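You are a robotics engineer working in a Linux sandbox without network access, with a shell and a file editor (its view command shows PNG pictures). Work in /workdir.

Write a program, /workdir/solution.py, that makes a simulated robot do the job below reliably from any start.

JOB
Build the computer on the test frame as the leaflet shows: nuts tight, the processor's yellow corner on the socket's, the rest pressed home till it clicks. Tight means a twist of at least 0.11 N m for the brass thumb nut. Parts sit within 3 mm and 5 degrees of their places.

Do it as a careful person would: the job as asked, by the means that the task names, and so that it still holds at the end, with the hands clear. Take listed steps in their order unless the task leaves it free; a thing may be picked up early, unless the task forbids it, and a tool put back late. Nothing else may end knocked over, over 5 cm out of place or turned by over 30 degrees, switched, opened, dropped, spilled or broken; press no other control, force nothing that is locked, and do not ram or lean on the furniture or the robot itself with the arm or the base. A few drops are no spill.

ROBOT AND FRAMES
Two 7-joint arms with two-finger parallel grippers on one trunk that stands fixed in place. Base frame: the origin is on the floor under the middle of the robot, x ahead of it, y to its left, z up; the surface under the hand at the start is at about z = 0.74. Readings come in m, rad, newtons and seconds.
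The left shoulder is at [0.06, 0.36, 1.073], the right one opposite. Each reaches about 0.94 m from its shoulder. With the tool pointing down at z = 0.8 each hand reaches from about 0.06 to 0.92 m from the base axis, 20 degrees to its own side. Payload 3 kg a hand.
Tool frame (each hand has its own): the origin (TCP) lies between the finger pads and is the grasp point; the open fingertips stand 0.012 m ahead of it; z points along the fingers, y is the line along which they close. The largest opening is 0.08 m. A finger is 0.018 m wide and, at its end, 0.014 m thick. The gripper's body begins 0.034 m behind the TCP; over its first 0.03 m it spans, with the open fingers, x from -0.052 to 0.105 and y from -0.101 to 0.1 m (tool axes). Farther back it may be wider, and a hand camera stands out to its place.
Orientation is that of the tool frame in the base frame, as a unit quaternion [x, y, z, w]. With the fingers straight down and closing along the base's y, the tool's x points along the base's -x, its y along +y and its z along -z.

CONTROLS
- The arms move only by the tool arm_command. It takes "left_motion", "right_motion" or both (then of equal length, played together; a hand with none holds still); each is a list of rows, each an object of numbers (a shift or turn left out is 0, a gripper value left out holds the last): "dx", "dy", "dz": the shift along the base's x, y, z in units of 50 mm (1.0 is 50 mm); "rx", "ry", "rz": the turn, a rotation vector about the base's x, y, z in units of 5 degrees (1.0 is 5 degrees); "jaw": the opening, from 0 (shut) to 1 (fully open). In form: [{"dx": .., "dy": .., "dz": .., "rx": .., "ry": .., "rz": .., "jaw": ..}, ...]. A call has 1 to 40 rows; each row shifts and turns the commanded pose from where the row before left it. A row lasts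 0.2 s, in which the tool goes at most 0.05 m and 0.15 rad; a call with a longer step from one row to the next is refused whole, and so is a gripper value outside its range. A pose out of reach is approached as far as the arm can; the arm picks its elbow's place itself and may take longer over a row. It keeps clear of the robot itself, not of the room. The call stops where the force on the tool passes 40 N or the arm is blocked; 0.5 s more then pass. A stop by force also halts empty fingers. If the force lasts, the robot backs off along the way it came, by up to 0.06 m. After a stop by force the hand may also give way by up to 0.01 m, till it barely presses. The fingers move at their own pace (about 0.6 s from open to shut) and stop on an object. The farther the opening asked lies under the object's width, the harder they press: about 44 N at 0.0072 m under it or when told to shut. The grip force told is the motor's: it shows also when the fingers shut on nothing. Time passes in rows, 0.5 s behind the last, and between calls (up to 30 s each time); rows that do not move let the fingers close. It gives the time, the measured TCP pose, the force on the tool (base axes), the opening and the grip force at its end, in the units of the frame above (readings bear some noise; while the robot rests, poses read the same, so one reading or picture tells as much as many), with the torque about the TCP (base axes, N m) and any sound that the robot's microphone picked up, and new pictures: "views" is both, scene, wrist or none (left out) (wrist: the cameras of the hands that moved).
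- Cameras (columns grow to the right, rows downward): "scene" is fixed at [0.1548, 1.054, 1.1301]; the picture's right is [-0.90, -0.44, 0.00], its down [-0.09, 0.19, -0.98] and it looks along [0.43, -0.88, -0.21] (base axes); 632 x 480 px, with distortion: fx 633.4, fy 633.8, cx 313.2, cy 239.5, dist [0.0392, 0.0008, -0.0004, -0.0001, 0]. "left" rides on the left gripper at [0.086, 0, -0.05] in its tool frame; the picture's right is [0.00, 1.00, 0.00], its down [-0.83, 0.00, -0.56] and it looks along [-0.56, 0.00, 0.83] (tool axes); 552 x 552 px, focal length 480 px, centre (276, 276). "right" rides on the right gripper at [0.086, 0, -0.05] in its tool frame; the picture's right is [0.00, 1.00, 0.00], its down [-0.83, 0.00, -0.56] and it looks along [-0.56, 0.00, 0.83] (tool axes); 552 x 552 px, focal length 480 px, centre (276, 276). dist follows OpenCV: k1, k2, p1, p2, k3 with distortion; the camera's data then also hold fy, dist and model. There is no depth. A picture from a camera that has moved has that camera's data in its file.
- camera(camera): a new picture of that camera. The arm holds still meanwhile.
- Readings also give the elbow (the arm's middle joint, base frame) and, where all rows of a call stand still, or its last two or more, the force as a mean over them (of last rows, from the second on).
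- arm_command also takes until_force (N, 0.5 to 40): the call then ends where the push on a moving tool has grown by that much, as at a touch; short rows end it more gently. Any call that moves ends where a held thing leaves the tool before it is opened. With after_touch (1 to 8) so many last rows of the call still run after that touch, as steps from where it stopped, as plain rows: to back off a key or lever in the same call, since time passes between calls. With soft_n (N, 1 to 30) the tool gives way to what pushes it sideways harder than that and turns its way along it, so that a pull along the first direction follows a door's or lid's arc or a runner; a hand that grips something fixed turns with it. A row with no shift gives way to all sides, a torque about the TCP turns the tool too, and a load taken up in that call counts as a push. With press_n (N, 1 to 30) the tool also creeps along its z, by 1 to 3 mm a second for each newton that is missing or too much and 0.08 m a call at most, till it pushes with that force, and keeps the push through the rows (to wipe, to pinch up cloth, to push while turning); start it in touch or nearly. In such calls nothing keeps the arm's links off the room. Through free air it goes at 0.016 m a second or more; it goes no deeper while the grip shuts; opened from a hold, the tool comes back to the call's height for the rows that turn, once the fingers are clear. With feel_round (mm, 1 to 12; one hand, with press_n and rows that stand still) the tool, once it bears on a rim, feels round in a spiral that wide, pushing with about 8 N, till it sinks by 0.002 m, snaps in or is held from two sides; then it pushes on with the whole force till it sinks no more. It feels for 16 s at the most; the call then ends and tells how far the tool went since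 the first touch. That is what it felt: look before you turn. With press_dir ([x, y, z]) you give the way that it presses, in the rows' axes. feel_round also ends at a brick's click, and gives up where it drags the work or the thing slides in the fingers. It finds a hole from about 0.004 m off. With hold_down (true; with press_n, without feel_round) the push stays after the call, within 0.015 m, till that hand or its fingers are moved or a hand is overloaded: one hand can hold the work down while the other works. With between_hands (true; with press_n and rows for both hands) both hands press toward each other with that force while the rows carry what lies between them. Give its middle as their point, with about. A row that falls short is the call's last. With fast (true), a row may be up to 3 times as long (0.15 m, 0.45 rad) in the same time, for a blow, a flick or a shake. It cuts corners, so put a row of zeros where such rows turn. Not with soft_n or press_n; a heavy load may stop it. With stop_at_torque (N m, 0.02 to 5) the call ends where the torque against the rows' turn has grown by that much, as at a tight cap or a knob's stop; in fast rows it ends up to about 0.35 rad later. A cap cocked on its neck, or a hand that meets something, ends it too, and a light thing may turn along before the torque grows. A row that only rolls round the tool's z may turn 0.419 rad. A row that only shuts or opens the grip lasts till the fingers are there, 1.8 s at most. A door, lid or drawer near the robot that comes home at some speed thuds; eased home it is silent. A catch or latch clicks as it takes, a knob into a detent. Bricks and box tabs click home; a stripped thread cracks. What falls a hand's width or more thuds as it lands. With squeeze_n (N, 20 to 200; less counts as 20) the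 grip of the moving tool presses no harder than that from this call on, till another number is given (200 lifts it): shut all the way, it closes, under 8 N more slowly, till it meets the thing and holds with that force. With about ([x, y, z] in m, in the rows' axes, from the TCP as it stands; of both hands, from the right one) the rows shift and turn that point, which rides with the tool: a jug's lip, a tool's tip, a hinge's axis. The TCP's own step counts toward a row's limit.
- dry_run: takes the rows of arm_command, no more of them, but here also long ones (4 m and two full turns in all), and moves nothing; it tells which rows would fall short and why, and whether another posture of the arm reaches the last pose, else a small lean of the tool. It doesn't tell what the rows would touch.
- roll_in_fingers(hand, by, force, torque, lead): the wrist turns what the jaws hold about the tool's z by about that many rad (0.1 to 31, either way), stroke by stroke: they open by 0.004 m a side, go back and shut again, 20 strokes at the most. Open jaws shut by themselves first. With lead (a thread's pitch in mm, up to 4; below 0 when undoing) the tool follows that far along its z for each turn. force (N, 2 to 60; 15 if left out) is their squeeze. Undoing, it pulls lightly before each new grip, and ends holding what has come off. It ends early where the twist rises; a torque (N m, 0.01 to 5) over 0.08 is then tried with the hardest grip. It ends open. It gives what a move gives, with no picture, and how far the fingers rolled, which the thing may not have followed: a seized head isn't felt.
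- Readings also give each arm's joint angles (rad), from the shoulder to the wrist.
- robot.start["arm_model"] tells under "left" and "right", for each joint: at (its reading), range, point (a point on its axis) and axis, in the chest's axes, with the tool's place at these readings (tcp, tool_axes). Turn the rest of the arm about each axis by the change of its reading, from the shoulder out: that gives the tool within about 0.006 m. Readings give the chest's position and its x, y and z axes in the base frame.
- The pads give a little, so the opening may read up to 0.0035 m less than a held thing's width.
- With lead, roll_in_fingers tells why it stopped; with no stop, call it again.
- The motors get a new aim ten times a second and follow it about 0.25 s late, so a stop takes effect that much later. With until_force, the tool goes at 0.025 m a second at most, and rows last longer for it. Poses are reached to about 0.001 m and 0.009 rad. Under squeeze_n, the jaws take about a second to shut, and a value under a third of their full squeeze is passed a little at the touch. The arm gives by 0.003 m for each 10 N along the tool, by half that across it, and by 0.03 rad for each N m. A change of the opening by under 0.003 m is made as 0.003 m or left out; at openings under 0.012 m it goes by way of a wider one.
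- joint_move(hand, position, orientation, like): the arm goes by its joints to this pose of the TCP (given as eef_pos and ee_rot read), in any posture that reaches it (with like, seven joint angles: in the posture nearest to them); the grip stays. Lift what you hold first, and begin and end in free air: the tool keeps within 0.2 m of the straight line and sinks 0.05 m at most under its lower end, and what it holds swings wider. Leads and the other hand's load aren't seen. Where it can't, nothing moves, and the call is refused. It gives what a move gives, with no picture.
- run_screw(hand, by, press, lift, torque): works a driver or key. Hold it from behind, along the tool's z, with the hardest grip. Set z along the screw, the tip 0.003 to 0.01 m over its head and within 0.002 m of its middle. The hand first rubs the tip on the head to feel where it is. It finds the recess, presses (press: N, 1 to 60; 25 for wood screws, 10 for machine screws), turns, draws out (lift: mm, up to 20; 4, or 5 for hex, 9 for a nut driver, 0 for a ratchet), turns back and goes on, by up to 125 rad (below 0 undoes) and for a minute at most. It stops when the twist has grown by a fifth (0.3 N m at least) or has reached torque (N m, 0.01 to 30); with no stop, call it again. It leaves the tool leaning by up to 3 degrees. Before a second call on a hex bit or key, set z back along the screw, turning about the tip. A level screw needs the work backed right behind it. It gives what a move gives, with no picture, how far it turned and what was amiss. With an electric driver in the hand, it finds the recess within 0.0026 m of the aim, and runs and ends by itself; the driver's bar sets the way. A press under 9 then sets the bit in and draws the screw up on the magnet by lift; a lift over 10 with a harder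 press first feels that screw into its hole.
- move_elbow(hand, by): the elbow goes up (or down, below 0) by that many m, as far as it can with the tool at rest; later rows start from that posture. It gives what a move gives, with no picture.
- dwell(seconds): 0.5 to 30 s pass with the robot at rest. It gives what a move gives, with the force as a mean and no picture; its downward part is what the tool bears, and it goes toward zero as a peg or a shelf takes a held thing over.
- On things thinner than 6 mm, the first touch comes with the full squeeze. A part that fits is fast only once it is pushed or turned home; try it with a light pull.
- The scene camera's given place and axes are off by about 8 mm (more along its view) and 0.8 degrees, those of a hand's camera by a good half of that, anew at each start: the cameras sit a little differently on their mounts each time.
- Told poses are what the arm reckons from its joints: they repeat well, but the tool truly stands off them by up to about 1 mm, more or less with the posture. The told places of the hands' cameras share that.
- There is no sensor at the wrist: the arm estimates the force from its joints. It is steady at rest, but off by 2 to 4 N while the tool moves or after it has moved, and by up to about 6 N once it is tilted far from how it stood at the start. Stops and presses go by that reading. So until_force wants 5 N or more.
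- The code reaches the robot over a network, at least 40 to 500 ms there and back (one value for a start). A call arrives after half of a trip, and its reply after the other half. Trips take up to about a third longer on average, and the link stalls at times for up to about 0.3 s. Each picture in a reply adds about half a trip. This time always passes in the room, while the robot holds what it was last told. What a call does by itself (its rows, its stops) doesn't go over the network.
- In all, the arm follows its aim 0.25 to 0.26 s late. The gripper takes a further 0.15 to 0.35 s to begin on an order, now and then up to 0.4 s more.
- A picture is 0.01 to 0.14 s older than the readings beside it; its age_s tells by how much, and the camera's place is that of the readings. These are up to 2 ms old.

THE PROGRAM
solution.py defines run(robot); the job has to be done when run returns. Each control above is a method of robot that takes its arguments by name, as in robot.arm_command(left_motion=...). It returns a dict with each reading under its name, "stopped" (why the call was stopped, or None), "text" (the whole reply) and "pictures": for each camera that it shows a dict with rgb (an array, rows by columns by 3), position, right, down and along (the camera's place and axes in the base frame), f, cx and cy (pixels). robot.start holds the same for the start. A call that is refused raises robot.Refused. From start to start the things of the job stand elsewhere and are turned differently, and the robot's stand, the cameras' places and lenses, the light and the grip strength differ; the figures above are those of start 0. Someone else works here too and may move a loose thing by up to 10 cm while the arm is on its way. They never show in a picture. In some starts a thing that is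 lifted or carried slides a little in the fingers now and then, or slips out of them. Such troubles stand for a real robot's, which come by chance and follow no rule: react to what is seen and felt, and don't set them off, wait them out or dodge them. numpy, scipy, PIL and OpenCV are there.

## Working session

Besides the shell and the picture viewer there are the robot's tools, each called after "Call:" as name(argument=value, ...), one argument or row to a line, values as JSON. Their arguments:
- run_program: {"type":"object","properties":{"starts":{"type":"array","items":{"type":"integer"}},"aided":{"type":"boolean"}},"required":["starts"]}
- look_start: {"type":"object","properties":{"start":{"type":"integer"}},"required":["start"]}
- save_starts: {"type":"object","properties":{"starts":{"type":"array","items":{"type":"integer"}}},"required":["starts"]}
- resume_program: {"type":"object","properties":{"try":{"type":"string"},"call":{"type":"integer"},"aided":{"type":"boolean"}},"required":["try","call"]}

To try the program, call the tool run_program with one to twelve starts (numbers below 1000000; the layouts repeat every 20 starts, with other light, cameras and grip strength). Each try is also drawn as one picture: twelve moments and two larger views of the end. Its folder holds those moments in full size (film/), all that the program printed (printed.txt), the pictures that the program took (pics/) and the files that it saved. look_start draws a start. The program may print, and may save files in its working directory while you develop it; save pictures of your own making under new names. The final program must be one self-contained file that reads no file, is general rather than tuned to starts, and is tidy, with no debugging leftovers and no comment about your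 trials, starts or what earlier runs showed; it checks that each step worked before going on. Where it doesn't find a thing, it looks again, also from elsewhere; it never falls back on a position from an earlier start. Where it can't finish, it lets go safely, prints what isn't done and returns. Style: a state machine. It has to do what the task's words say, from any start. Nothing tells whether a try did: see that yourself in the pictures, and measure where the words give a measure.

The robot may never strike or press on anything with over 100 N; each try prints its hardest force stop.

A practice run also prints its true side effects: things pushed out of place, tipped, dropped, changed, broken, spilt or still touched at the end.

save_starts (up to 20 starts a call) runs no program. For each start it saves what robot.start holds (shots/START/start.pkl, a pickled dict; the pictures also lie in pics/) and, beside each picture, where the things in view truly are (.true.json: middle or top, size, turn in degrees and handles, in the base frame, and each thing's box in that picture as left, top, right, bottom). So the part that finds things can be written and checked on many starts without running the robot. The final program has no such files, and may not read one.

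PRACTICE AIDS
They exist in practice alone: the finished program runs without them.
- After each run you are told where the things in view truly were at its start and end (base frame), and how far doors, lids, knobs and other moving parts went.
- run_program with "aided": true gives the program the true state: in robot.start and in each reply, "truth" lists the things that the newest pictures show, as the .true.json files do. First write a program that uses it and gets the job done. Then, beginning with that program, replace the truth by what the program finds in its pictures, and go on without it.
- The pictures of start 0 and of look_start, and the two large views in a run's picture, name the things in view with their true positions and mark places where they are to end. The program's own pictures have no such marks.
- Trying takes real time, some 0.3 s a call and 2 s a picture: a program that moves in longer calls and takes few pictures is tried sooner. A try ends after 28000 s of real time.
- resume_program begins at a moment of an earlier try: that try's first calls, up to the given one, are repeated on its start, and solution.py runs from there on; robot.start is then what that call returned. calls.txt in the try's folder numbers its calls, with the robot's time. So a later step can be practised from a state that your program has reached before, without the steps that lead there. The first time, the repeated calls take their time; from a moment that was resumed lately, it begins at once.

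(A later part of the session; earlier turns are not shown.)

```bash
cd /workdir && cp stub_nonut.py solution.py && wc -l src/*.py && cat src/10_geometry.py src/20_shapes.py
```

```text
  219 src/10_geometry.py
  151 src/20_shapes.py
   99 src/25_parts.py
  258 src/30_vision.py
  104 src/35_detect.py
  155 src/40_motion.py
  212 src/50_bench.py
  485 src/60_job.py
 1683 total
"""Builds the computer on the test frame, step by step as its leaflet shows."""

import re
from collections import namedtuple
from contextlib import suppress
from copy import copy
from dataclasses import dataclass, replace
from enum import Enum, IntEnum, auto
from functools import cached_property, lru_cache
from itertools import product

import cv2
import numpy as np
from scipy.optimize import least_squares
from scipy.spatial.transform import Rotation

MM = 0.001
UP = np.array([0.0, 0.0, 1.0])
DOWN = np.diag([-1.0, 1.0, -1.0])


class Trouble(Exception):
    """A step did not work out as expected."""


# ---------------------------------------------------------------- geometry

def pose(position=(0, 0, 0), rotation=np.eye(3)):
    matrix = np.eye(4)
    matrix[:3, :3] = rotation
    matrix[:3, 3] = position
    return matrix


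def turn(axis, degrees):
    return Rotation.from_euler(axis, degrees, degrees=True).as_matrix()


def spin(vector):
    return Rotation.from_rotvec(vector).as_matrix()


def facing(yaw, lean=0.0):
    """Fingers down, the camera looking along yaw; with lean it looks more steeply down."""
    return turn("z", yaw) @ turn("y", lean) @ DOWN


def offset(x=0.0, y=0.0, z=0.0, yaw=0.0):
    """A pose given in millimetres and degrees."""
    return pose(np.array([x, y, z]) * MM, turn("z", yaw))


def inverse(matrix):
    return pose(-matrix[:3, :3].T @ matrix[:3, 3], matrix[:3, :3].T)


def apply(matrix, points):
    return points @ matrix[:3, :3].T + matrix[:3, 3]


def nudged(matrix, twist):
    """The pose shifted and turned about its own origin, along the outer axes."""
    return pose(matrix[:3, 3] + twist[:3], spin(twist[3:]) @ matrix[:3, :3])


def difference(goal, start):
    """The twist that nudges start into goal."""
    rotation = Rotation.from_matrix(goal[:3, :3] @ start[:3, :3].T)
    return np.r_[goal[:3, 3] - start[:3, 3], rotation.as_rotvec()]


def shifted(matrix, shift):
    return pose(matrix[:3, 3] + shift, matrix[:3, :3])


def raised(matrix, height):
    return shifted(matrix, UP * height)


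def apart(one, other):
    """The level distance between two poses."""
    return np.linalg.norm(one[:2, 3] - other[:2, 3])


def tilt(matrix):
    return np.degrees(np.arccos(np.clip(matrix[2, 2], -1, 1)))


def heading(vector):
    return np.degrees(np.arctan2(vector[1], vector[0]))


def levelled(matrix):
    return pose(matrix[:3, 3], turn("z", heading(matrix[:3, 0])))


def tool_yaw(tool):
    """How far a tool pose is turned about the vertical, whatever its lean."""
    _, _, z, w = Rotation.from_matrix(tool[:3, :3] @ DOWN).as_quat()
    return wrap(2 * np.degrees(np.arctan2(z, w)))


def wrap(degrees, period=360.0):
    return (degrees + period / 2) % period - period / 2


def spread(*values):
    """Three lengths in millimetres and three angles in degrees as a twist."""
    return np.r_[np.array(values[:3]) * MM, np.radians(values[3:])]


# ---------------------------------------------------------------- shapes (mm)

def box(x, y, size_x, size_y, low, high):
    return np.array([[x - size_x / 2, y - size_y / 2, low], [x + size_x / 2, y + size_y / 2, high]], float)


def loop(*corners):
    return [(corners[i - 1], corners[i]) for i in range(len(corners))]


def rim(solid, level=1):
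    """The upper (or lower) four edges of a box."""
    (x0, y0, _), (x1, y1, _) = solid
    z = solid[level][2]
    return loop((x0, y0, z), (x1, y0, z), (x1, y1, z), (x0, y1, z))


def wire(solid):
    top, bottom = rim(solid), rim(solid, 0)
    return top + bottom + [(a[0], b[0]) for a, b in zip(top, bottom)]


def rectangle(x, y, size_x, size_y, z):
    return rim(box(x, y, size_x, size_y, z, z))


def circle(x, y, radius, z, count=16):
    """Short tangents all round a level circle."""
    lines = []
    for angle in np.arange(count) * 2 * np.pi / count:
        c, s = np.cos(angle), np.sin(angle)
        middle, half = np.array([x + radius * c, y + radius * s, z]), np.array([-s, c, 0]) * 0.1
        lines.append((middle - half, middle + half))
    return lines


def dots(*patches):
    """Points spread over flat boxes."""
    return np.array([low + (high - low) * share for low, high in patches
                     for share in product(*[(0, 0.5, 1) if size else (0,) for size in high - low])])


class Colour(IntEnum):
    GREY, RED, ORANGE, YELLOW, METAL, BEIGE, GREEN, BLUE, PURPLE = range(9)


class Shape:
    """What a thing is like: solid boxes, points on its edges, and points of known colour."""

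    def __init__(self, solids, lines=(), step=2.5, **paint):
        self.solids = np.array(solids, float).reshape(-1, 2, 3) * MM
        self.paint = {Colour[name.upper()]: points * MM for name, points in paint.items()}
        points, tangents = [], []
        for start, end in np.array(lines, float):
            length = np.linalg.norm(end - start)
            count = max(1, int(length / step + 0.01))
            points += [start + (end - start) * (i + 0.5) / count for i in range(count)]
            tangents += [(end - start) / length] * count
        self.points, self.tangents = np.array(points) * MM, np.array(tangents)


class Body:
    """A shape at a pose."""

    def __init__(self, shape, place):
        self.shape, self.pose = shape, place
        self.support = self.weakest = 0.0

    @property
    def points(self):
        return apply(self.pose, self.shape.points)

    @property
    def middle(self):
        return self.points.mean(0)

    @property
    def radius(self):
        return np.sqrt(self.shape.points.var(0).sum())


def box_corners(solids):
    return np.array([[solids[:, i, 0], solids[:, j, 1], solids[:, k, 2]] for i, j, k in product((0, 1), repeat=3)]).transpose(2, 0, 1)


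def gaps(solids, place, body, sweep=np.zeros(3)):
    """How far each box of the body stays from the solids while these move on from place by sweep."""
    between = inverse(place) @ body.pose
    theirs = between[:3, :3].T
    axes = np.r_[np.eye(3), theirs, np.cross(np.eye(3)[:, None], theirs).reshape(-1, 3)]
    lengths = np.linalg.norm(axes, axis=1)
    axes = (axes[lengths > 0.01] / lengths[lengths > 0.01, None]).T
    way = sweep @ place[:3, :3] @ axes / 2
    middles = (solids.mean(1) @ axes + way)[:, None] - apply(between, body.shape.solids.mean(1)) @ axes
    halves = (np.ptp(solids, axis=1) @ np.abs(axes))[:, None] + np.ptp(body.shape.solids, axis=1) @ np.abs(theirs @ axes)
    return (np.abs(middles) - halves / 2 - np.abs(way)).max(2).min(0)


def hidden(points, eye, solids, margin=-0.15 * MM):
    """Which points have one of the boxes between them and the eye (all in one frame)."""
    if not len(solids):
        return np.zeros(len(points), bool)
    ray = eye - points
    scale = 1 / np.where(np.abs(ray) < 1e-9, 1e-9, ray)
    a = (solids[:, None, 0] - margin - points) * scale
    b = (solids[:, None, 1] + margin - points) * scale
    enter, leave = np.minimum(a, b).max(2), np.maximum(a, b).min(2)
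    return ((enter < leave) & (leave > 0) & (enter < 1)).any(0)


CORNERS = [(-1, -1), (-1, 1), (1, 1), (1, -1)]
STUD_PITCH = 77.0
STUD_TOP = 36.0
BOARD_SEAT = 25.6
FLOOR = 4.0
THREAD_LEAD = 0.7


def corner_clips(x, y, reach, length, low, high):
    """Four L-shaped clips round a square: their walls and outer upper edges."""
    solids, lines = [], []
    for a, b in CORNERS:
        tip = (x + a * reach, y + b * reach, high)
        lines += [(tip, (tip[0] - a * length, tip[1], high)), (tip, (tip[0], tip[1] - b * length, high))]
        solids += [box(tip[0] - a * length / 2, tip[1] - b, length, 2, low, high),
                   box(tip[0] - a, tip[1] - b * length / 2, 2, length, low, high)]
    return solids, lines


def hand_shape(opening):
    """The gripper with its camera and wrist, in the tool's frame."""
    solids = [box(0, 0, 44, 202, -45, -34), box(0, 0, 62, 202, -110, -45), box(-40, 0, 24, 30, -110, -44),
              box(50, 0, 40, 30, -105, -55), box(86, 0, 38, 44, -80, -34), box(0, 0, 120, 120, -300, -110)]
    for side in (-1, 1):
        for thickness, low, high in ((14.6, -7, 12), (18.7, -13, -7), (22.8, -19, -13), (26.3, -34, -19)):
            solids.append(box(0, side * (opening / MM + thickness) / 2, 18 if high > 0 else 21, thickness, low, high))
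    return Shape(solids)


def tray_shape(colour, fittings):
    solids, lines = [box(0, 0, 260, 283, 0, FLOOR), *fittings], []
    for side in (-1, 1):
        solids += [box(side * 127.5, 0, 5, 283, 0, 11), box(0, side * 139, 260, 5, 0, 11)]
        lines += [((side * 130, -128, 11), (side * 130, 128, 11)), ((-116, side * 141.5, 11), (116, side * 141.5, 11))]
    return Shape(solids, lines, 6, **{colour: dots(*[box(x, 0, 0, 220, 4, 4) for x in (-115, 115)], box(0, 0, 160, 250, 4, 4))})


def parts_tray_shape():
    holders = [box(10, -90.5, 24, 24, 4, 12.5), box(10, -5, 13.9, 54.8, 4, 13), box(45, 101, 80, 11.5, 4, 17.6),
               box(-55, -54.5, 7.1, 139, 4, 10.5), box(-95, -54.5, 7.1, 139, 4, 10.5), box(43.3, 110, 92, 7, 4, 10.5)]
    return tray_shape("beige", holders)


def board_tray_shape():
    return tray_shape("grey", [box(0, y, 140, 8, 4, 12.5) for y in (26, -81)])


def leaflet_shape():
    sheet = box(0, 0, 420, 297, -3, 0)
    grid = [((x, -141, 0), (x, 123.5, 0)) for x in (-101, 0, 101)] + [((-201, y, 0), (201, y, 0)) for y in (-51, 36.5)]
    return Shape([sheet], rim(sheet) + 2 * rim(sheet)[::2] + grid, 8, grey=dots(*[box(x, 0, 0, 240, 0, 0) for x in (-204, 204)], box(0, -143, 300, 0, 0, 0)))


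def frame_shape():
    plate, face = box(0, 0, 210.2, 210.2, 4.7, 10.5), box(0, 0, 208.2, 208.2, 0, 11.7)
    solids, lines = [plate, face], rim(face) + rim(plate, 0)
    for a, b in CORNERS:
        x, y = a * STUD_PITCH, b * STUD_PITCH
        solids += [box(x, y, 6.2, 6.2, 11.7, 24), box(x, y, 3.6, 3.6, 24, STUD_TOP)]
        lines += circle(x, y, 4.45, 24, 12)
    return Shape(solids, lines, 5, grey=dots(box(0, 0, 190, 190, 11.7, 11.7), box(0, 0, 80, 80, 11.7, 11.7)))


def board_shape():
    plate, ports = box(0, 0, 170.4, 170.4, -1.6, 0), box(-73.3, 0, 24, 80, 0, 31.5)
    slots = [box(31, 12, 7.1, 138.6, 0, 6.8), box(53, 12, 7.1, 138.6, 0, 6.8), box(-4, -66, 92, 6.9, 0, 6.4)]
    power, chipset = box(75, 0, 13.9, 54.8, 0, 10), box(-20, -36, 32, 26.2, 0, 4.4)
    solids, lines = corner_clips(-20, 22, 30.5, 11, 0, 14.6)
    solids += [plate, ports, power, chipset, box(-20, 22, 43.3, 43.3, 0, 3.0), box(-18.5, 66, 59, 4, 0, 7.7)] + slots
    solids += [box(x, 12 + side * 68, 7.1, 3.5, 0, 11) for x in (31, 53) for side in (-1, 1)]
    for solid in [plate, ports, power, chipset] + slots:
        lines += rim(solid)
    lines += rectangle(75, 0, 9.4, 50.4, 10) + rectangle(-20, -36, 29.1, 23.1, 4.4)
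    lines += rectangle(-20, 22, 43.3, 43.3, 5.4)[::2] + rectangle(-20, 22, 37.9, 37.9, 3.7)[::2]
    lines += loop((-39, 2.9, 3.7), (-26.1, 2.9, 3.7), (-39, 15.8, 3.7))
    for a, b in CORNERS:
        lines += circle(a * STUD_PITCH, b * STUD_PITCH, 2.25, 0, 12)
    for k in range(6):
        lines += circle(-46 + 11 * k, 66, 2.9, 7.7, 8)
    return Shape(solids, lines, green=dots(box(0, 0, 130, 156, 0, 0), box(13, 0, 0, 90, 0, 0), box(75, 0, 0, 110, 0, 0)),
                 blue=dots(*[box(x, 12, 0, 100, 6.8, 6.8) for x in (28.7, 33.3, 50.7, 55.3)]), grey=dots(box(-73.3, 0, 14, 60, 31.5, 31.5)))


def nut_shape():
    solids = [box(0, 0, *size, 5, 15.9) for size in ((11.2, 11.2), (14.6, 6), (6, 14.6))] + [box(0, 0, 6.2, 6.2, 0, 5)]
    rings = [(2.0, 16, 16), (7.5, 16, 16), (8.2, 15.2, 8), (8.1, 5, 16), (4.5, 0.2, 12)]
    return Shape(solids, [line for ring in rings for line in circle(0, 0, *ring)],
                 metal=dots(box(0, 0, 8, 8, 16, 16), *[box(x, 0, 0, 5, 7, 14) for x in (-7.8, 7.8)]))


def processor_shape():
    plate, lid = box(0, 0, 37.4, 37.4, 0, 1.6), box(0, 0, 29.6, 29.6, 1.6, 4.2)
    marks = [((-14, -3, 4.2), (-3, -14, 4.2)), ((-18, -13, 1.6), (-13, -18, 1.6))]
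    return Shape([plate, lid], rim(plate) + rim(lid) + marks, 1.5, grey=dots(box(3, 3, 14, 14, 4.2, 4.2)),
                 green=dots(box(16.8, 0, 0, 28, 1.6, 1.6), box(0, 16.8, 28, 0, 1.6, 1.6)), yellow=dots(box(-11.5, -11.5, 3, 3, 4.2, 4.2)))


def cooler_shape():
    block = box(0, 0, 27.9, 22, 0, 15.8)
    lines = wire(block)[4:]
    for k in range(-3, 4):
        lines += rectangle(4.32 * k, 0, 2.2, 22, 15.8)
    return Shape([block], lines, 2, metal=dots(box(0, 0, 17.3, 14, 15.8, 15.8)))


def sink_shape():
    block = box(0, 0, 51.8, 51.8, 0, 29.7)
    solids, lines = corner_clips(0, 0, 27.7, 11, 28, 35.4)
    for i in range(-4, 5):
        for j in range(-4, 5):
            if abs(i) + abs(j) < 7 and (i + j) % 2 == 0:
                lines += rectangle(6.25 * i, 6.25 * j, 4.3, 4.3, 29.7)
    return Shape(solids + [block], lines + wire(block)[4:], grey=dots(box(0, 0, 37.5, 37.5, 29.7, 29.7)))


def fan_shape():
    block = box(0, 0, 50, 50, 0, 15)
    return Shape([block * [1, 1, 0.9]], wire(block) + circle(0, 0, 23.3, 15, 40) + circle(0, 0, 9, 14.4, 20), 2,
                 orange=dots(box(0, 0, 9, 9, 14.4, 14.4)), grey=dots(box(0, 0, 43, 43, 15, 15))[[0, 2, 6, 8]])


def power_shape():
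    case, plug = box(0, 0, 11.5, 51.4, 9.7, 33.7), box(0, 0, 9, 49.6, 0, 9.7)
    return Shape([case, plug], wire(case) + rim(case)[1::2] + wire(plug)[4:], 2,
                 yellow=dots(box(0, 0, 5, 40, 33.7, 33.7), *[box(x, 0, 0, 40, 15, 29) for x in (-5.75, 5.75)]))


def memory_shape():
    stick, label = box(0, 0, 5.6, 132.2, 6, 32.7), box(0, 45.1, 6.5, 30.1, 14, 33.15)
    lines = wire(label) + rim(stick) + wire(stick)[8:] + 2 * (rim(stick)[1::2] + rim(label)[1::2])
    return Shape([stick, label], lines, 1.8,
                 red=dots(box(0, -20, 1, 80, 32.7, 32.7), *[box(x, -20, 0, 80, 16, 28) for x in (-2.8, 2.8)]),
                 grey=dots(box(0, 45, 1, 20, 33.15, 33.15), *[box(x, 45, 0, 20, 18, 28) for x in (-3.25, 3.25)]))


def card_shape():
    plate, shroud = box(0, 6.1, 118, 3.9, 7.3, 66.7), box(0, -1.85, 100.6, 12, 14.2, 64)
    bracket, contacts = box(-59.5, -0.2, 1.2, 17, 12.3, 72.2), box(-1.6, 6.1, 82, 1.6, 0.5, 7.3)
    fan = [((ax, -7.85, az), (bx, -7.85, bz)) for (ax, az, _), (bx, bz, _) in circle(11, 39, 20.2, 0, 32)]
    return Shape([plate, shroud, bracket, contacts], wire(plate) + wire(shroud) + wire(bracket) + fan,
                 purple=dots(box(0, -2.5, 80, 4, 64, 64), box(-30, -7.85, 25, 0, 22, 56)), green=dots(box(0, 8.05, 90, 0, 20, 58)))


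def joined(shape, other, place):
    """The shape with another's boxes added, square to it, at place."""
    corners = apply(place, box_corners(other.solids))
    both = copy(shape)
    both.solids = np.r_[shape.solids, np.stack([corners.min(1), corners.max(1)], 1)]
    return both
```

```bash
cd /workdir && cat src/25_parts.py
```

```text
# ---------------------------------------------------------------- the things of the job

class State(Enum):
    SURVEY = auto()
    CHOOSE = auto()
    FIND = auto()
    PICK = auto()
    HAND_OVER = auto()
    SET_ASIDE = auto()
    INSERT = auto()
    SCREW = auto()
    INSPECT = auto()
    PUSH = auto()
    RECOVER = auto()
    FINISH = auto()
    END = auto()


Hold = namedtuple("Hold", "pose width cost")


def from_above(spots, widths, leans=(0,), cost=0.0):
    """Holds down onto the upright part: the TCP's spots, the best first, and the width for each yaw of the hand."""
    return [Hold(pose(np.array(spot) * MM, facing(yaw + flip, lean)), width * MM, cost + 0.03 * rank + abs(lean) / 150)
            for (rank, spot), (yaw, width), flip, lean in product(enumerate(spots), widths.items(), (0, 180), leans)]


def from_side(spots, widths, leans=(0,)):
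    """The same for the part lying on either of its x faces, in the axes that it then has."""
    return [hold._replace(pose=pose(rotation=turn("z", flip) @ turn("y", -90)) @ hold.pose)
            for hold in from_above(spots, widths, leans) for flip in (0, 180)]


def resting(shape, rotation=np.eye(3), support=FLOOR):
    """The pose over the table of a shape that lies, so turned, on a support of that height."""
    lowest = (box_corners(shape.solids) @ rotation[2]).min()
    return pose(UP * (support * MM - lowest), rotation)


@dataclass(eq=False)
class Kind:
    """A sort of thing. Lengths are in millimetres."""
    name: str
    shape: Shape
    support: float = FLOOR          # height over the table at which it usually stands
    poses: tuple = (np.eye(3),)     # the ways in which it can lie
    turns: int = 1                  # how often it looks the same in a full turn
    holds: tuple = ()
    seats: tuple = ()               # its places on the frame or the board
    rim: float = 0.0                # height over its seat at which it meets its socket
    fixing: State = State.CHOOSE    # what makes it fast
    top: tuple = (0, 0, 0)          # where to push it home

    @property
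    def rests(self):
        return [resting(self.shape, rotation, self.support) for rotation in self.poses]


class Thing(Body):
    def __init__(self, kind, place):
        super().__init__(kind.shape, place)
        self.kind, self.score = kind, 0.0


UPRIGHT, ON_SIDE = np.eye(3), turn("y", 90)
NUT_HOLD = 20.5 * MM
FRAME = Kind("test frame", frame_shape(), support=0, turns=4)
BOARD_TRAY = Kind("mainboard tray", board_tray_shape(), support=0, turns=2)
PARTS_TRAY = Kind("component tray", parts_tray_shape(), support=0, turns=2)
LEAFLET = Kind("leaflet", leaflet_shape(), support=0, poses=(turn("x", 61.7),))
BOARD = Kind("mainboard", board_shape(), support=12.7, rim=12, seats=[offset(z=BOARD_SEAT)],
             holds=from_above([(-73.3, 0, 29)], {90: 24}))
NUT = Kind("thumb nut", nut_shape(), turns=8, rim=10.4, fixing=State.SCREW,
           seats=[offset(a * STUD_PITCH, b * STUD_PITCH) for a, b in CORNERS],
           holds=from_above([(0, 0, NUT_HOLD / MM)], {0: 16, 45: 16, 90: 16, 135: 16}))
PROCESSOR = Kind("processor", processor_shape(), support=12.8, rim=2.3, seats=[offset(-20, 22, 3.15)],
                 holds=from_above([(0, 0, 12.4)], {0: 37.4}))
COOLER = Kind("chipset cooler", cooler_shape(), turns=2, rim=2.3, fixing=State.PUSH, top=(0, 0, 15.8),
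              seats=[offset(-20, -36, 2.1)], holds=from_above([(0, 0, 19)], {0: 22, 90: 27.9}, (0, 15, -15)))
SINK = Kind("heat sink", sink_shape(), turns=4, rim=5.9, fixing=State.PUSH, top=(0, 0, 29.7),
            seats=[offset(-20, 22, 8.7)], holds=from_above([(0, 0, 26)], {0: 54.6, 90: 54.6}))
FAN = Kind("fan", fan_shape(), turns=4, rim=5.7, fixing=State.PUSH, top=(0, 0, 15),
           seats=[offset(-20, 22, 38.4)], holds=from_above([(0, 0, 16), (0, 0, 20)], {0: 50, 90: 50}, (0, 15, -15)))
POWER = Kind("power module", power_shape(), poses=(UPRIGHT, ON_SIDE), turns=2, rim=9.5, fixing=State.PUSH,
             top=(0, 0, 33.7), seats=[offset(75, 0, 0.5)],
             holds=from_above([(0, 0, 33)], {90: 11.4})
             + from_side([(17, 0, 8.3), (22, 0, 8.3), (13, 0, 8.3), (17, 0, 11), (22, 0, 11), (13, 0, 11)], {0: 51.5})
             + from_side([(16.85, y, z) for z in (8.3, 11) for y in (0, 12, -12)], {90: 33.7}))
MEMORY = Kind("memory module", memory_shape(), support=10.5, rim=5.8, fixing=State.PUSH, top=(0, 0, 32.7),
              seats=[offset(31, 12, 1), offset(53, 12, 1)],
              holds=from_above([(0, y, 31) for y in (0, 27, -30, 32)], {90: 5.6})
              + from_above([(0, y, 35) for y in (0, 27, -30, 32)], {90: 5.6}, cost=0.4))
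CARD = Kind("graphics card", card_shape(), rim=5.8, fixing=State.PUSH, top=(-1.6, 6.1, 66.7),
            seats=[offset(-2.7, -72.2, 0.6)], holds=from_above([(x, 0.1, 60) for x in (0, 15, -15)], {0: 15.9}))
TRAYS = (BOARD_TRAY, PARTS_TRAY)
FURNITURE = (FRAME, *TRAYS, LEAFLET)
PARTS = (BOARD, NUT, PROCESSOR, COOLER, SINK, FAN, POWER, MEMORY, CARD)
```

```bash
cd /workdir && cat src/30_vision.py src/35_detect.py
```

```text
# ---------------------------------------------------------------- vision

MOUNT_SPREAD = spread(3, 3, 3, 0.4, 0.4, 0.4)
POSTURE_SPREAD = spread(0.3, 0.3, 0.3, 0.04, 0.04, 0.04)
RESTING = spread(30, 30, 0.5, 0.3, 0.3, 30)
STANDING = spread(30, 30, 1, 0.1, 0.1, 30)
UNTILTED = spread(30, 30, 30, 0.2, 0.2, 30)
FREE = spread(30, 30, 30, 30, 30, 30)
CLAMPED = spread(0.4, 0.3, 3, 0.3, 3, 0.5)
RECOGNISED = 0.3
LIKELY, SURE = 0.2, 0.36
FACING_ROBOT = -90.0
SLANTS = 8
HUES = {Colour.RED: (0, 17, 0.35), Colour.ORANGE: (23, 14, 0.4), Colour.YELLOW: (53, 14, 0.35), Colour.METAL: (42, 24, 0.2),
        Colour.BEIGE: (38, 14, 0.18), Colour.GREEN: (132, 42, 0.15), Colour.BLUE: (215, 25, 0.25), Colour.PURPLE: (270, 30, 0.2)}


def finger_boxes(opening):
    half = opening / 2 / MM
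    boxes = []
    for side in (-1, 1):
        boxes += [box(0, side * (half + 7), 19, 15, -10, 13), box(0, side * (half + 14), 23, 27, -40, -6)]
    return np.array(boxes) * MM


def sample(image, pixels):
    flat = pixels.reshape(-1, pixels.shape[-2], 2).astype(np.float32)
    values = cv2.remap(image, flat, None, cv2.INTER_LINEAR, borderMode=cv2.BORDER_CONSTANT)
    return values.reshape(pixels.shape[:-1] + image.shape[2:])


class Mount:
    """A hand's camera: its lens, how it is told to sit on the tool, and how far that is off."""

    def __init__(self, picture, tool):
        axes = np.array([picture["right"], picture["down"], picture["along"]]).T
        self.told = inverse(tool) @ pose(picture["position"], Rotation.from_matrix(axes).as_matrix())
        self.error = np.eye(4)
        self.focal, self.centre = picture["f"], np.array([picture["cx"], picture["cy"]]) - 0.5
        self.size = np.array(np.shape(picture["rgb"])[1::-1])


class Sight:
    """What a hand's camera can see from a tool pose."""

    def __init__(self, tool, mount, opening, load=None):
        self.tool, self.told = tool, tool @ mount.told
        self.mount, self.fingers, self.load = mount, finger_boxes(opening), load

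    @property
    def eye(self):
        return self.told @ self.mount.error

    def pixels(self, local):
        return local[..., :2] / np.maximum(local[..., 2:], 0.01) * self.mount.focal + self.mount.centre

    def project(self, points):
        return self.pixels(apply(inverse(self.eye), points))

    def sees(self, points, bodies=()):
        """Which of these points are in the picture, and not behind the fingers, their load or the bodies."""
        pixels, eye = self.project(points), self.eye[:3, 3]
        seen = ((pixels > 4) & (pixels < self.mount.size - 5)).all(-1)
        for solids, place in [(self.fingers, self.tool)] + [(b.shape.solids, b.pose) for b in (self.load, *bodies) if b]:
            back = inverse(place)
            seen[seen] = ~hidden(apply(back, points[seen]), apply(back, eye), solids)
        return seen


class View(Sight):
    """One picture of a hand's camera, with its gradients."""

    def __init__(self, picture, tool, mount, opening):
        super().__init__(tool, mount, opening)
        self.rgb = np.asarray(picture["rgb"])
        self.smooth = smooth = cv2.GaussianBlur(self.rgb.astype(np.float32), (0, 0), 0.8)
        light = cv2.GaussianBlur(smooth.mean(2), (0, 0), 4)[..., None] + 40
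        self.gx = cv2.Sobel(smooth, -1, 1, 0, scale=1 / 8) / light
        self.gy = cv2.Sobel(smooth, -1, 0, 1, scale=1 / 8) / light
        self.tensor = np.dstack([(a * b).sum(2) for a, b in ((self.gx, self.gx), (self.gx, self.gy), (self.gy, self.gy))])

    @cached_property
    def colours(self):
        """For each colour, how well each pixel has it."""
        hue, saturation, value = cv2.split(cv2.cvtColor(self.smooth / 255, cv2.COLOR_RGB2HSV))
        tint, maps = saturation - 0.03 / (value + 0.01), {}
        for colour, (middle, half, least) in HUES.items():
            maps[colour] = np.clip((half - np.abs(wrap(hue - middle))) / 6 + 0.5, 0, 1) * np.clip((saturation - least) / 0.1 + 0.5, 0, 1)
        maps[Colour.METAL] = np.maximum(maps[Colour.METAL], value > 0.9)
        maps[Colour.GREY] = np.clip(3 - tint / 0.08 - 1.4 * maps[Colour.GREEN], 0, 1)
        return maps

    @cached_property
    def slants(self):
        """For each compass direction, how well each pixel shows an edge that runs so on a level surface."""
        xx, xy, yy = cv2.split(self.tensor)
        angle = np.arctan2(2 * xy, xx - yy) / 2
        pixels = (np.dstack(np.meshgrid(*map(np.arange, self.mount.size))) - self.mount.centre) / self.mount.focal
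        across = np.dstack([np.cos(angle), np.sin(angle)])
        normals = np.dstack([across, -(across * pixels).sum(2)]) @ self.eye[:2, :3].T
        compass = np.arctan2(normals[..., 1], normals[..., 0]).astype(np.float32)
        strength = np.hypot(2 * xy, xx - yy) / (xx + yy + 0.04 ** 2)
        return [strength * np.maximum(np.cos(2 * (compass - np.pi * k / SLANTS)), 0) ** 2 for k in range(SLANTS)]


def find_edges(view, eye, body, seen, reach):
    """For the body's seen edge points: how far off the picture's nearest strong edge lies."""
    world = apply(body.pose, body.shape.points[seen])
    local = apply(inverse(eye), world)
    at = view.pixels(local)
    along = view.pixels(local + body.shape.tangents[seen] @ body.pose[:3, :3].T @ eye[:3, :3] * 1e-4) - at
    along /= np.linalg.norm(along, axis=1, keepdims=True) + 1e-12
    normal = np.c_[-along[:, 1], along[:, 0]]
    steps = np.arange(-reach - 0.5, reach + 0.6, 0.5)
    across = 0
    for slide in (-1.5, 0, 1.5):
        spots = (at + slide * along)[:, None] + steps[:, None] * normal[:, None]
        across = across + sample(view.gx, spots) * normal[:, None, :1] + sample(view.gy, spots) * normal[:, None, 1:]
    strength = np.linalg.norm(across, axis=2) / 3
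    middle, before, after = strength[:, 1:-1], strength[:, :-2], strength[:, 2:]
    peaks = middle * (middle >= before) * (middle > after) * np.exp(-0.5 * (steps[1:-1] / reach) ** 2)
    best, rows = peaks.argmax(1), np.arange(len(at))
    m, b, a = middle[rows, best], before[rows, best], after[rows, best]
    shift = steps[1:-1][best] + 0.25 * np.clip((a - b) / np.maximum(2 * m - a - b, 1e-9), -1, 1)
    weight = (peaks[rows, best] > 0) * m ** 2 / (m ** 2 + 0.04 ** 2)
    pull = np.c_[normal, -(normal * local[:, :2]).sum(1) / local[:, 2]] * view.mount.focal / local[:, 2:]
    return world, local, pull, shift, weight


def adjust(bodies, views, spreads, others=(), axes=np.eye(3), reaches=(4, 3, 2, 1.5, 1.5), calibrate=False):
    """Moves the bodies, and with calibrate the camera's mount, till the edges lie on the pictures'.

    The last view's told pose counts as true; the farther another is from it, the more it may be off.
    """
    mount, starts = views[0].mount, [body.pose for body in bodies]
    slack = np.zeros((len(views), 6))
    first_view = 6 + 6 * len(bodies)
    size = first_view + 6 * len(views)
    both = np.kron(np.eye(2), axes)
    prior = np.zeros((size, size))
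    prior[:6, :6] = np.diag((MOUNT_SPREAD * (1 if calibrate else 1e-4)) ** -2)
    for i, sigma in enumerate(spreads):
        prior[6 + 6 * i:12 + 6 * i, 6 + 6 * i:12 + 6 * i] = both @ np.diag(sigma ** -2) @ both.T
    ways = [np.linalg.norm(difference(view.tool, views[-1].tool) * [1, 1, 1, 0.1, 0.1, 0.1]) for view in views]
    prior[first_view:, first_view:] = np.diag(np.outer(np.clip(np.array(ways) / 0.1, 1e-3, 1.3), POSTURE_SPREAD).ravel() ** -2)
    everything = list(bodies) + list(others)
    seen = [[view.sees(b.points, everything) for b in bodies] for view in views]
    for reach in reaches:
        state = np.r_[difference(mount.error, np.eye(4)) * calibrate,
                      np.ravel([difference(b.pose, s) for b, s in zip(bodies, starts)]), slack.ravel()]
        matrix, vector = prior.copy(), -prior @ state
        agreed, counted = np.zeros((2, len(bodies), len(views)))
        for v, view in enumerate(views):
            eye = view.eye @ nudged(np.eye(4), slack[v])
            for i, body in enumerate(bodies):
                if seen[v][i].sum() < 4:
                    continue
                world, local, pull, shift, weight = find_edges(view, eye, body, seen[v][i], reach)
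                weight = weight / (1 + (shift / (0.45 * reach)) ** 2) ** 2
                outer = pull @ eye[:3, :3].T
                by_eye = -np.c_[pull, np.cross(local, pull)]
                jacobian = np.c_[by_eye, outer, np.cross(world - body.pose[:3, 3], outer), by_eye]
                columns = np.r_[0:6, 6 + 6 * i:12 + 6 * i, first_view + 6 * v:first_view + 6 * v + 6]
                matrix[np.ix_(columns, columns)] += jacobian.T @ (jacobian * weight[:, None])
                vector[columns] += jacobian.T @ (weight * shift)
                agreed[i, v], counted[i, v] = weight.sum(), len(weight)
        step = np.linalg.solve(matrix, vector)
        if calibrate:
            mount.error = nudged(mount.error, step[:6])
        for i, body in enumerate(bodies):
            body.pose = nudged(body.pose, step[6 + 6 * i:12 + 6 * i])
            body.support = agreed[i].sum() / max(counted[i].sum(), 10)
            body.weakest = (agreed[i] / np.maximum(counted[i], 10)).min()
        slack += step[first_view:].reshape(-1, 6)
    return slack


def sliding(direction, millimetres):
    return [np.r_[direction / np.linalg.norm(direction) * millimetres * MM, 0, 0, 0]]


def turning(axis, degrees, lever=np.zeros(3)):
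    return [np.r_[np.cross(axis, lever), axis] * np.radians(degrees)]


def level(millimetres, degrees):
    """The ways in which a thing can move on a level surface."""
    return sliding(np.eye(3)[0], millimetres) + sliding(np.eye(3)[1], millimetres) + turning(UP, degrees)


def edge_scores(body, view, twists, others=(), limit=260):
    """How well the body's edges meet the picture's after each of the twists."""
    seen = np.flatnonzero(view.sees(body.points, [body, *others]))
    if len(seen) < 8:
        return np.zeros(len(twists))
    seen = seen[np.linspace(0, len(seen) - 1, min(limit, len(seen))).astype(int)]
    back = inverse(view.eye)
    arms = body.shape.points[seen] @ body.pose[:3, :3].T
    local = apply(back, arms + body.pose[:3, 3])
    along = view.pixels(local + body.shape.tangents[seen] @ (back @ body.pose)[:3, :3].T * 1e-4) - view.pixels(local)
    along = (along / (np.linalg.norm(along, axis=1, keepdims=True) + 1e-12)).astype(np.float32)
    scores = []
    for part in np.array_split(twists, len(twists) // 2000 + 1):
        moved = arms @ (back[:3, :3] @ spin(part[:, 3:])).transpose(0, 2, 1)
        spots = view.pixels(moved + apply(back, part[:, :3] + body.pose[:3, 3])[:, None])
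        xx, xy, yy = np.moveaxis(sample(view.tensor, spots), -1, 0)
        across = xx * along[:, 1] ** 2 - 2 * xy * along[:, 0] * along[:, 1] + yy * along[:, 0] ** 2
        scores.append((across ** 2 / ((xx + yy + 0.04 ** 2) * (xx + yy) + 1e-12)).mean(1))
    return np.concatenate(scores)


def search(body, views, ranges, sigma, others=(), axes=np.eye(3), tries=3):
    """Finds the body within the ranges (twists, either way) of where it is believed to be, and fits it there."""
    counts = []
    for twist in ranges:
        moved = apply(nudged(body.pose, twist), body.shape.points)
        shifts = [np.linalg.norm(view.project(moved) - view.project(body.points), axis=1) for view in views]
        counts.append(int(np.clip(np.median(shifts, axis=1).max() / 1.7 + 0.7, 0, 60)))
    ticks = np.stack(np.meshgrid(*[np.arange(-n, n + 1) for n in counts]), -1).reshape(-1, len(ranges))
    twists = ticks / np.maximum(counts, 1) @ np.array(ranges)
    scores = sum(edge_scores(body, view, twists, others) for view in views)
    fits = []
    for _ in range(tries):
        best = scores.argmax()
        fits.append(Body(body.shape, nudged(body.pose, twists[best])))
        adjust(fits[-1:], views, [sigma], others, axes, reaches=(3, 2, 1.5, 1.5))
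        scores[np.linalg.norm(ticks - ticks[best], axis=1) < 2.5] = 0
    best = max(fits, key=lambda fit: fit.support)
    body.pose, body.support, body.weakest = best.pose, best.support, best.weakest
    return body.support


def calibrate(body, views):
    """Works out how the camera sits on the hand from several pictures of a resting body."""
    mount, marks, seen = views[0].mount, body.shape.points[::7], []
    for view in views:
        fit, ray = Body(body.shape, body.pose), body.middle - view.eye[:3, 3]
        if np.linalg.norm(ray) > 0.19:
            search(fit, [view], level(14, 1.5) + sliding(ray, 14), FREE)
            adjust([fit], [view], [FREE])
        if fit.support > 0.42:
            visible = marks[view.sees(apply(fit.pose, marks))]
            seen.append((view, visible, view.project(apply(fit.pose, visible))))

    def misfit(values):
        error, place = nudged(np.eye(4), values[:6]), nudged(body.pose, values[6:])
        return np.concatenate([values[:6] / MOUNT_SPREAD] + [
            (view.pixels(apply(inverse(view.told @ error) @ place, points)) - pixels).ravel() / 3
            for view, points, pixels in seen])

    if len(seen) < 4:
        return False
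    values = least_squares(misfit, np.zeros(12), x_scale=0.001, loss="soft_l1").x
    mount.error, body.pose = nudged(np.eye(4), values[:6]), nudged(body.pose, values[6:])
    adjust([body], views, [FREE], calibrate=True)
    return body.support > 0.45


def follow(thing, view, others):
    """Fits a thing near where it is believed to be, keeping its height, and scores how well it shows there."""
    fit, ray = Body(thing.shape, thing.pose), thing.middle - view.eye[:3, 3]
    search(fit, [view], level(9, 3) + sliding(ray, 7), spread(30, 30, 10, 0.4, 0.4, 30), others)
    score = fit.support * paintwork(fit, view, others)
    if fit.support < RECOGNISED or score < LIKELY:
        thing.score = 0.0
    else:
        thing.score, ray = max(thing.score, score), fit.middle - view.eye[:3, 3]
        thing.pose = shifted(fit.pose, ray * (thing.pose[2, 3] - fit.pose[2, 3]) / ray[2])
    return thing.score


def paintwork(body, view, others):
    """How well the worst of the body's colours shows where it should."""
    shares = []
    for colour, points in body.shape.paint.items():
        points = apply(body.pose, points)
        points = points[view.sees(points, [body, *others])]
        if len(points) > 2:
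            shares.append(sample(view.colours[colour], view.project(points)).mean())
    return min(1.0, 1.25 * min(shares, default=0.0))


def scan(shape, rest, span, view):
    """Scores each level place and yaw of a resting shape on a grid under the camera: scores, yaws, grid and cell."""
    eye, size = view.eye[:3, 3], Body(shape, rest).radius
    rays = np.c_[(np.array(CORNERS + [(0, 0)]) * view.mount.size / 2) / view.mount.focal, np.ones(5)] @ view.eye[:3, :3].T
    ground = eye + rays * np.clip((rest[2, 3] - eye[2]) / np.minimum(rays[:, 2:], -0.1), 0, 0.9)
    pixel = np.linalg.norm(ground[-1] - eye) / view.mount.focal
    cell = max(1.5 * pixel, size / 28)
    margin = int(np.linalg.norm(shape.points, axis=1).max() / cell) + 2
    corner = ground[:, :2].min(0) - margin * cell
    columns, rows = (np.ptp(ground[:, :2], axis=0) / cell).astype(int)

    @lru_cache(None)
    def spread_out(channel):
        image = view.colours[channel - SLANTS] if channel >= SLANTS else view.slants[channel]
        width = int(cell / pixel / 2 + 0.7) * 2 + 1
        return cv2.dilate((image * 255).astype(np.uint8), np.ones((width, width), np.uint8))

    @lru_cache(None)
    def layer(channel, level):
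        lens = np.array([[view.mount.focal, 0, view.mount.centre[0]], [0, view.mount.focal, view.mount.centre[1]], [0, 0, 1]])
        plane = np.c_[np.eye(3)[:, :2] * cell, np.r_[corner, level * cell] - eye]
        return cv2.warpPerspective(spread_out(channel), lens @ view.eye[:3, :3].T @ plane, (columns + 2 * margin, rows + 2 * margin),
                                   flags=cv2.INTER_NEAREST | cv2.WARP_INVERSE_MAP, borderValue=70).astype(np.uint16)

    def average(channels, points):
        total = np.zeros((rows, columns), np.uint16)
        for channel, (x, y, z) in zip(channels, np.rint(points / cell).astype(int) + [margin, margin, 0]):
            total += layer(channel, z)[y:y + rows, x:x + columns]
        return total.astype(np.float32) / (255 * max(len(points), 1))

    few = np.random.default_rng(0).permutation(len(shape.points))[:120]
    painted = np.concatenate(list(shape.paint.values()))
    paints = np.concatenate([[SLANTS + colour] * len(points) for colour, points in shape.paint.items()])
    yaws = FACING_ROBOT + span * np.linspace(-0.5, 0.5, int(np.radians(span) * size / cell) + 1, endpoint=False)
    scores = []
    for yaw in yaws:
        place = pose(rotation=turn("z", yaw)) @ rest
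        lookout = apply(inverse(place), eye - ground[-1] * [1, 1, 0])
        edges = few[~hidden(shape.points[few], lookout, shape.solids)][:60]
        normals = np.cross(shape.points[edges] - lookout, shape.tangents[edges]) @ place[:3, :3].T
        slants = np.rint(heading(normals.T) / 180 * SLANTS).astype(int) % SLANTS
        shown = ~hidden(painted, lookout, shape.solids)
        scores.append(0.7 * average(slants, apply(place, shape.points[edges])) + 0.3 * average(paints[shown], apply(place, painted[shown])))
    return np.array(scores), yaws, corner + margin * cell, cell


def clash(thing, other):
    """Whether two things cannot both be where they seem to be."""
    if (thing.kind in TRAYS) != (other.kind in TRAYS) and (thing.kind in PARTS or other.kind in PARTS):
        return False
    return gaps(thing.shape.solids, thing.pose, other).min() < -2.5 * MM


def detect(kind, view, table, others):
    """All that looks like a thing of that kind in the picture."""
    found = []
    for rest in kind.rests:
        rest = raised(rest, table)
        span = 60 if kind is LEAFLET else 360 / kind.turns if rest[2, 2] > 0.9 else 360
        scores, yaws, corner, cell = scan(kind.shape, rest, span, view)
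        for _ in range(4 + 2 * len(kind.seats)):
            k, row, column = np.unravel_index(scores.argmax(), scores.shape)
            if scores[k, row, column] < 0.5:
                break
            scores[np.arange(k - 4, k + 5) % len(yaws), max(row - 5, 0):row + 6, max(column - 5, 0):column + 6] = 0
            thing = Thing(kind, pose([*corner + [column * cell, row * cell], 0], turn("z", yaws[k])) @ rest)
            if follow(thing, view, others) and view.sees(thing.points).mean() > 0.7:
                found.append(thing)
    return found


def likeliest(things, wanted, certain=()):
    """The certain things, and the best-scored others that can be there with them, no more of each kind than wanted."""
    kept = list(certain)
    for thing in sorted(things, key=lambda thing: -thing.score):
        if thing not in kept and sum(other.kind is thing.kind for other in kept) < wanted(thing.kind) and not any(clash(thing, other) for other in kept):
            kept.append(thing)
    return kept
```

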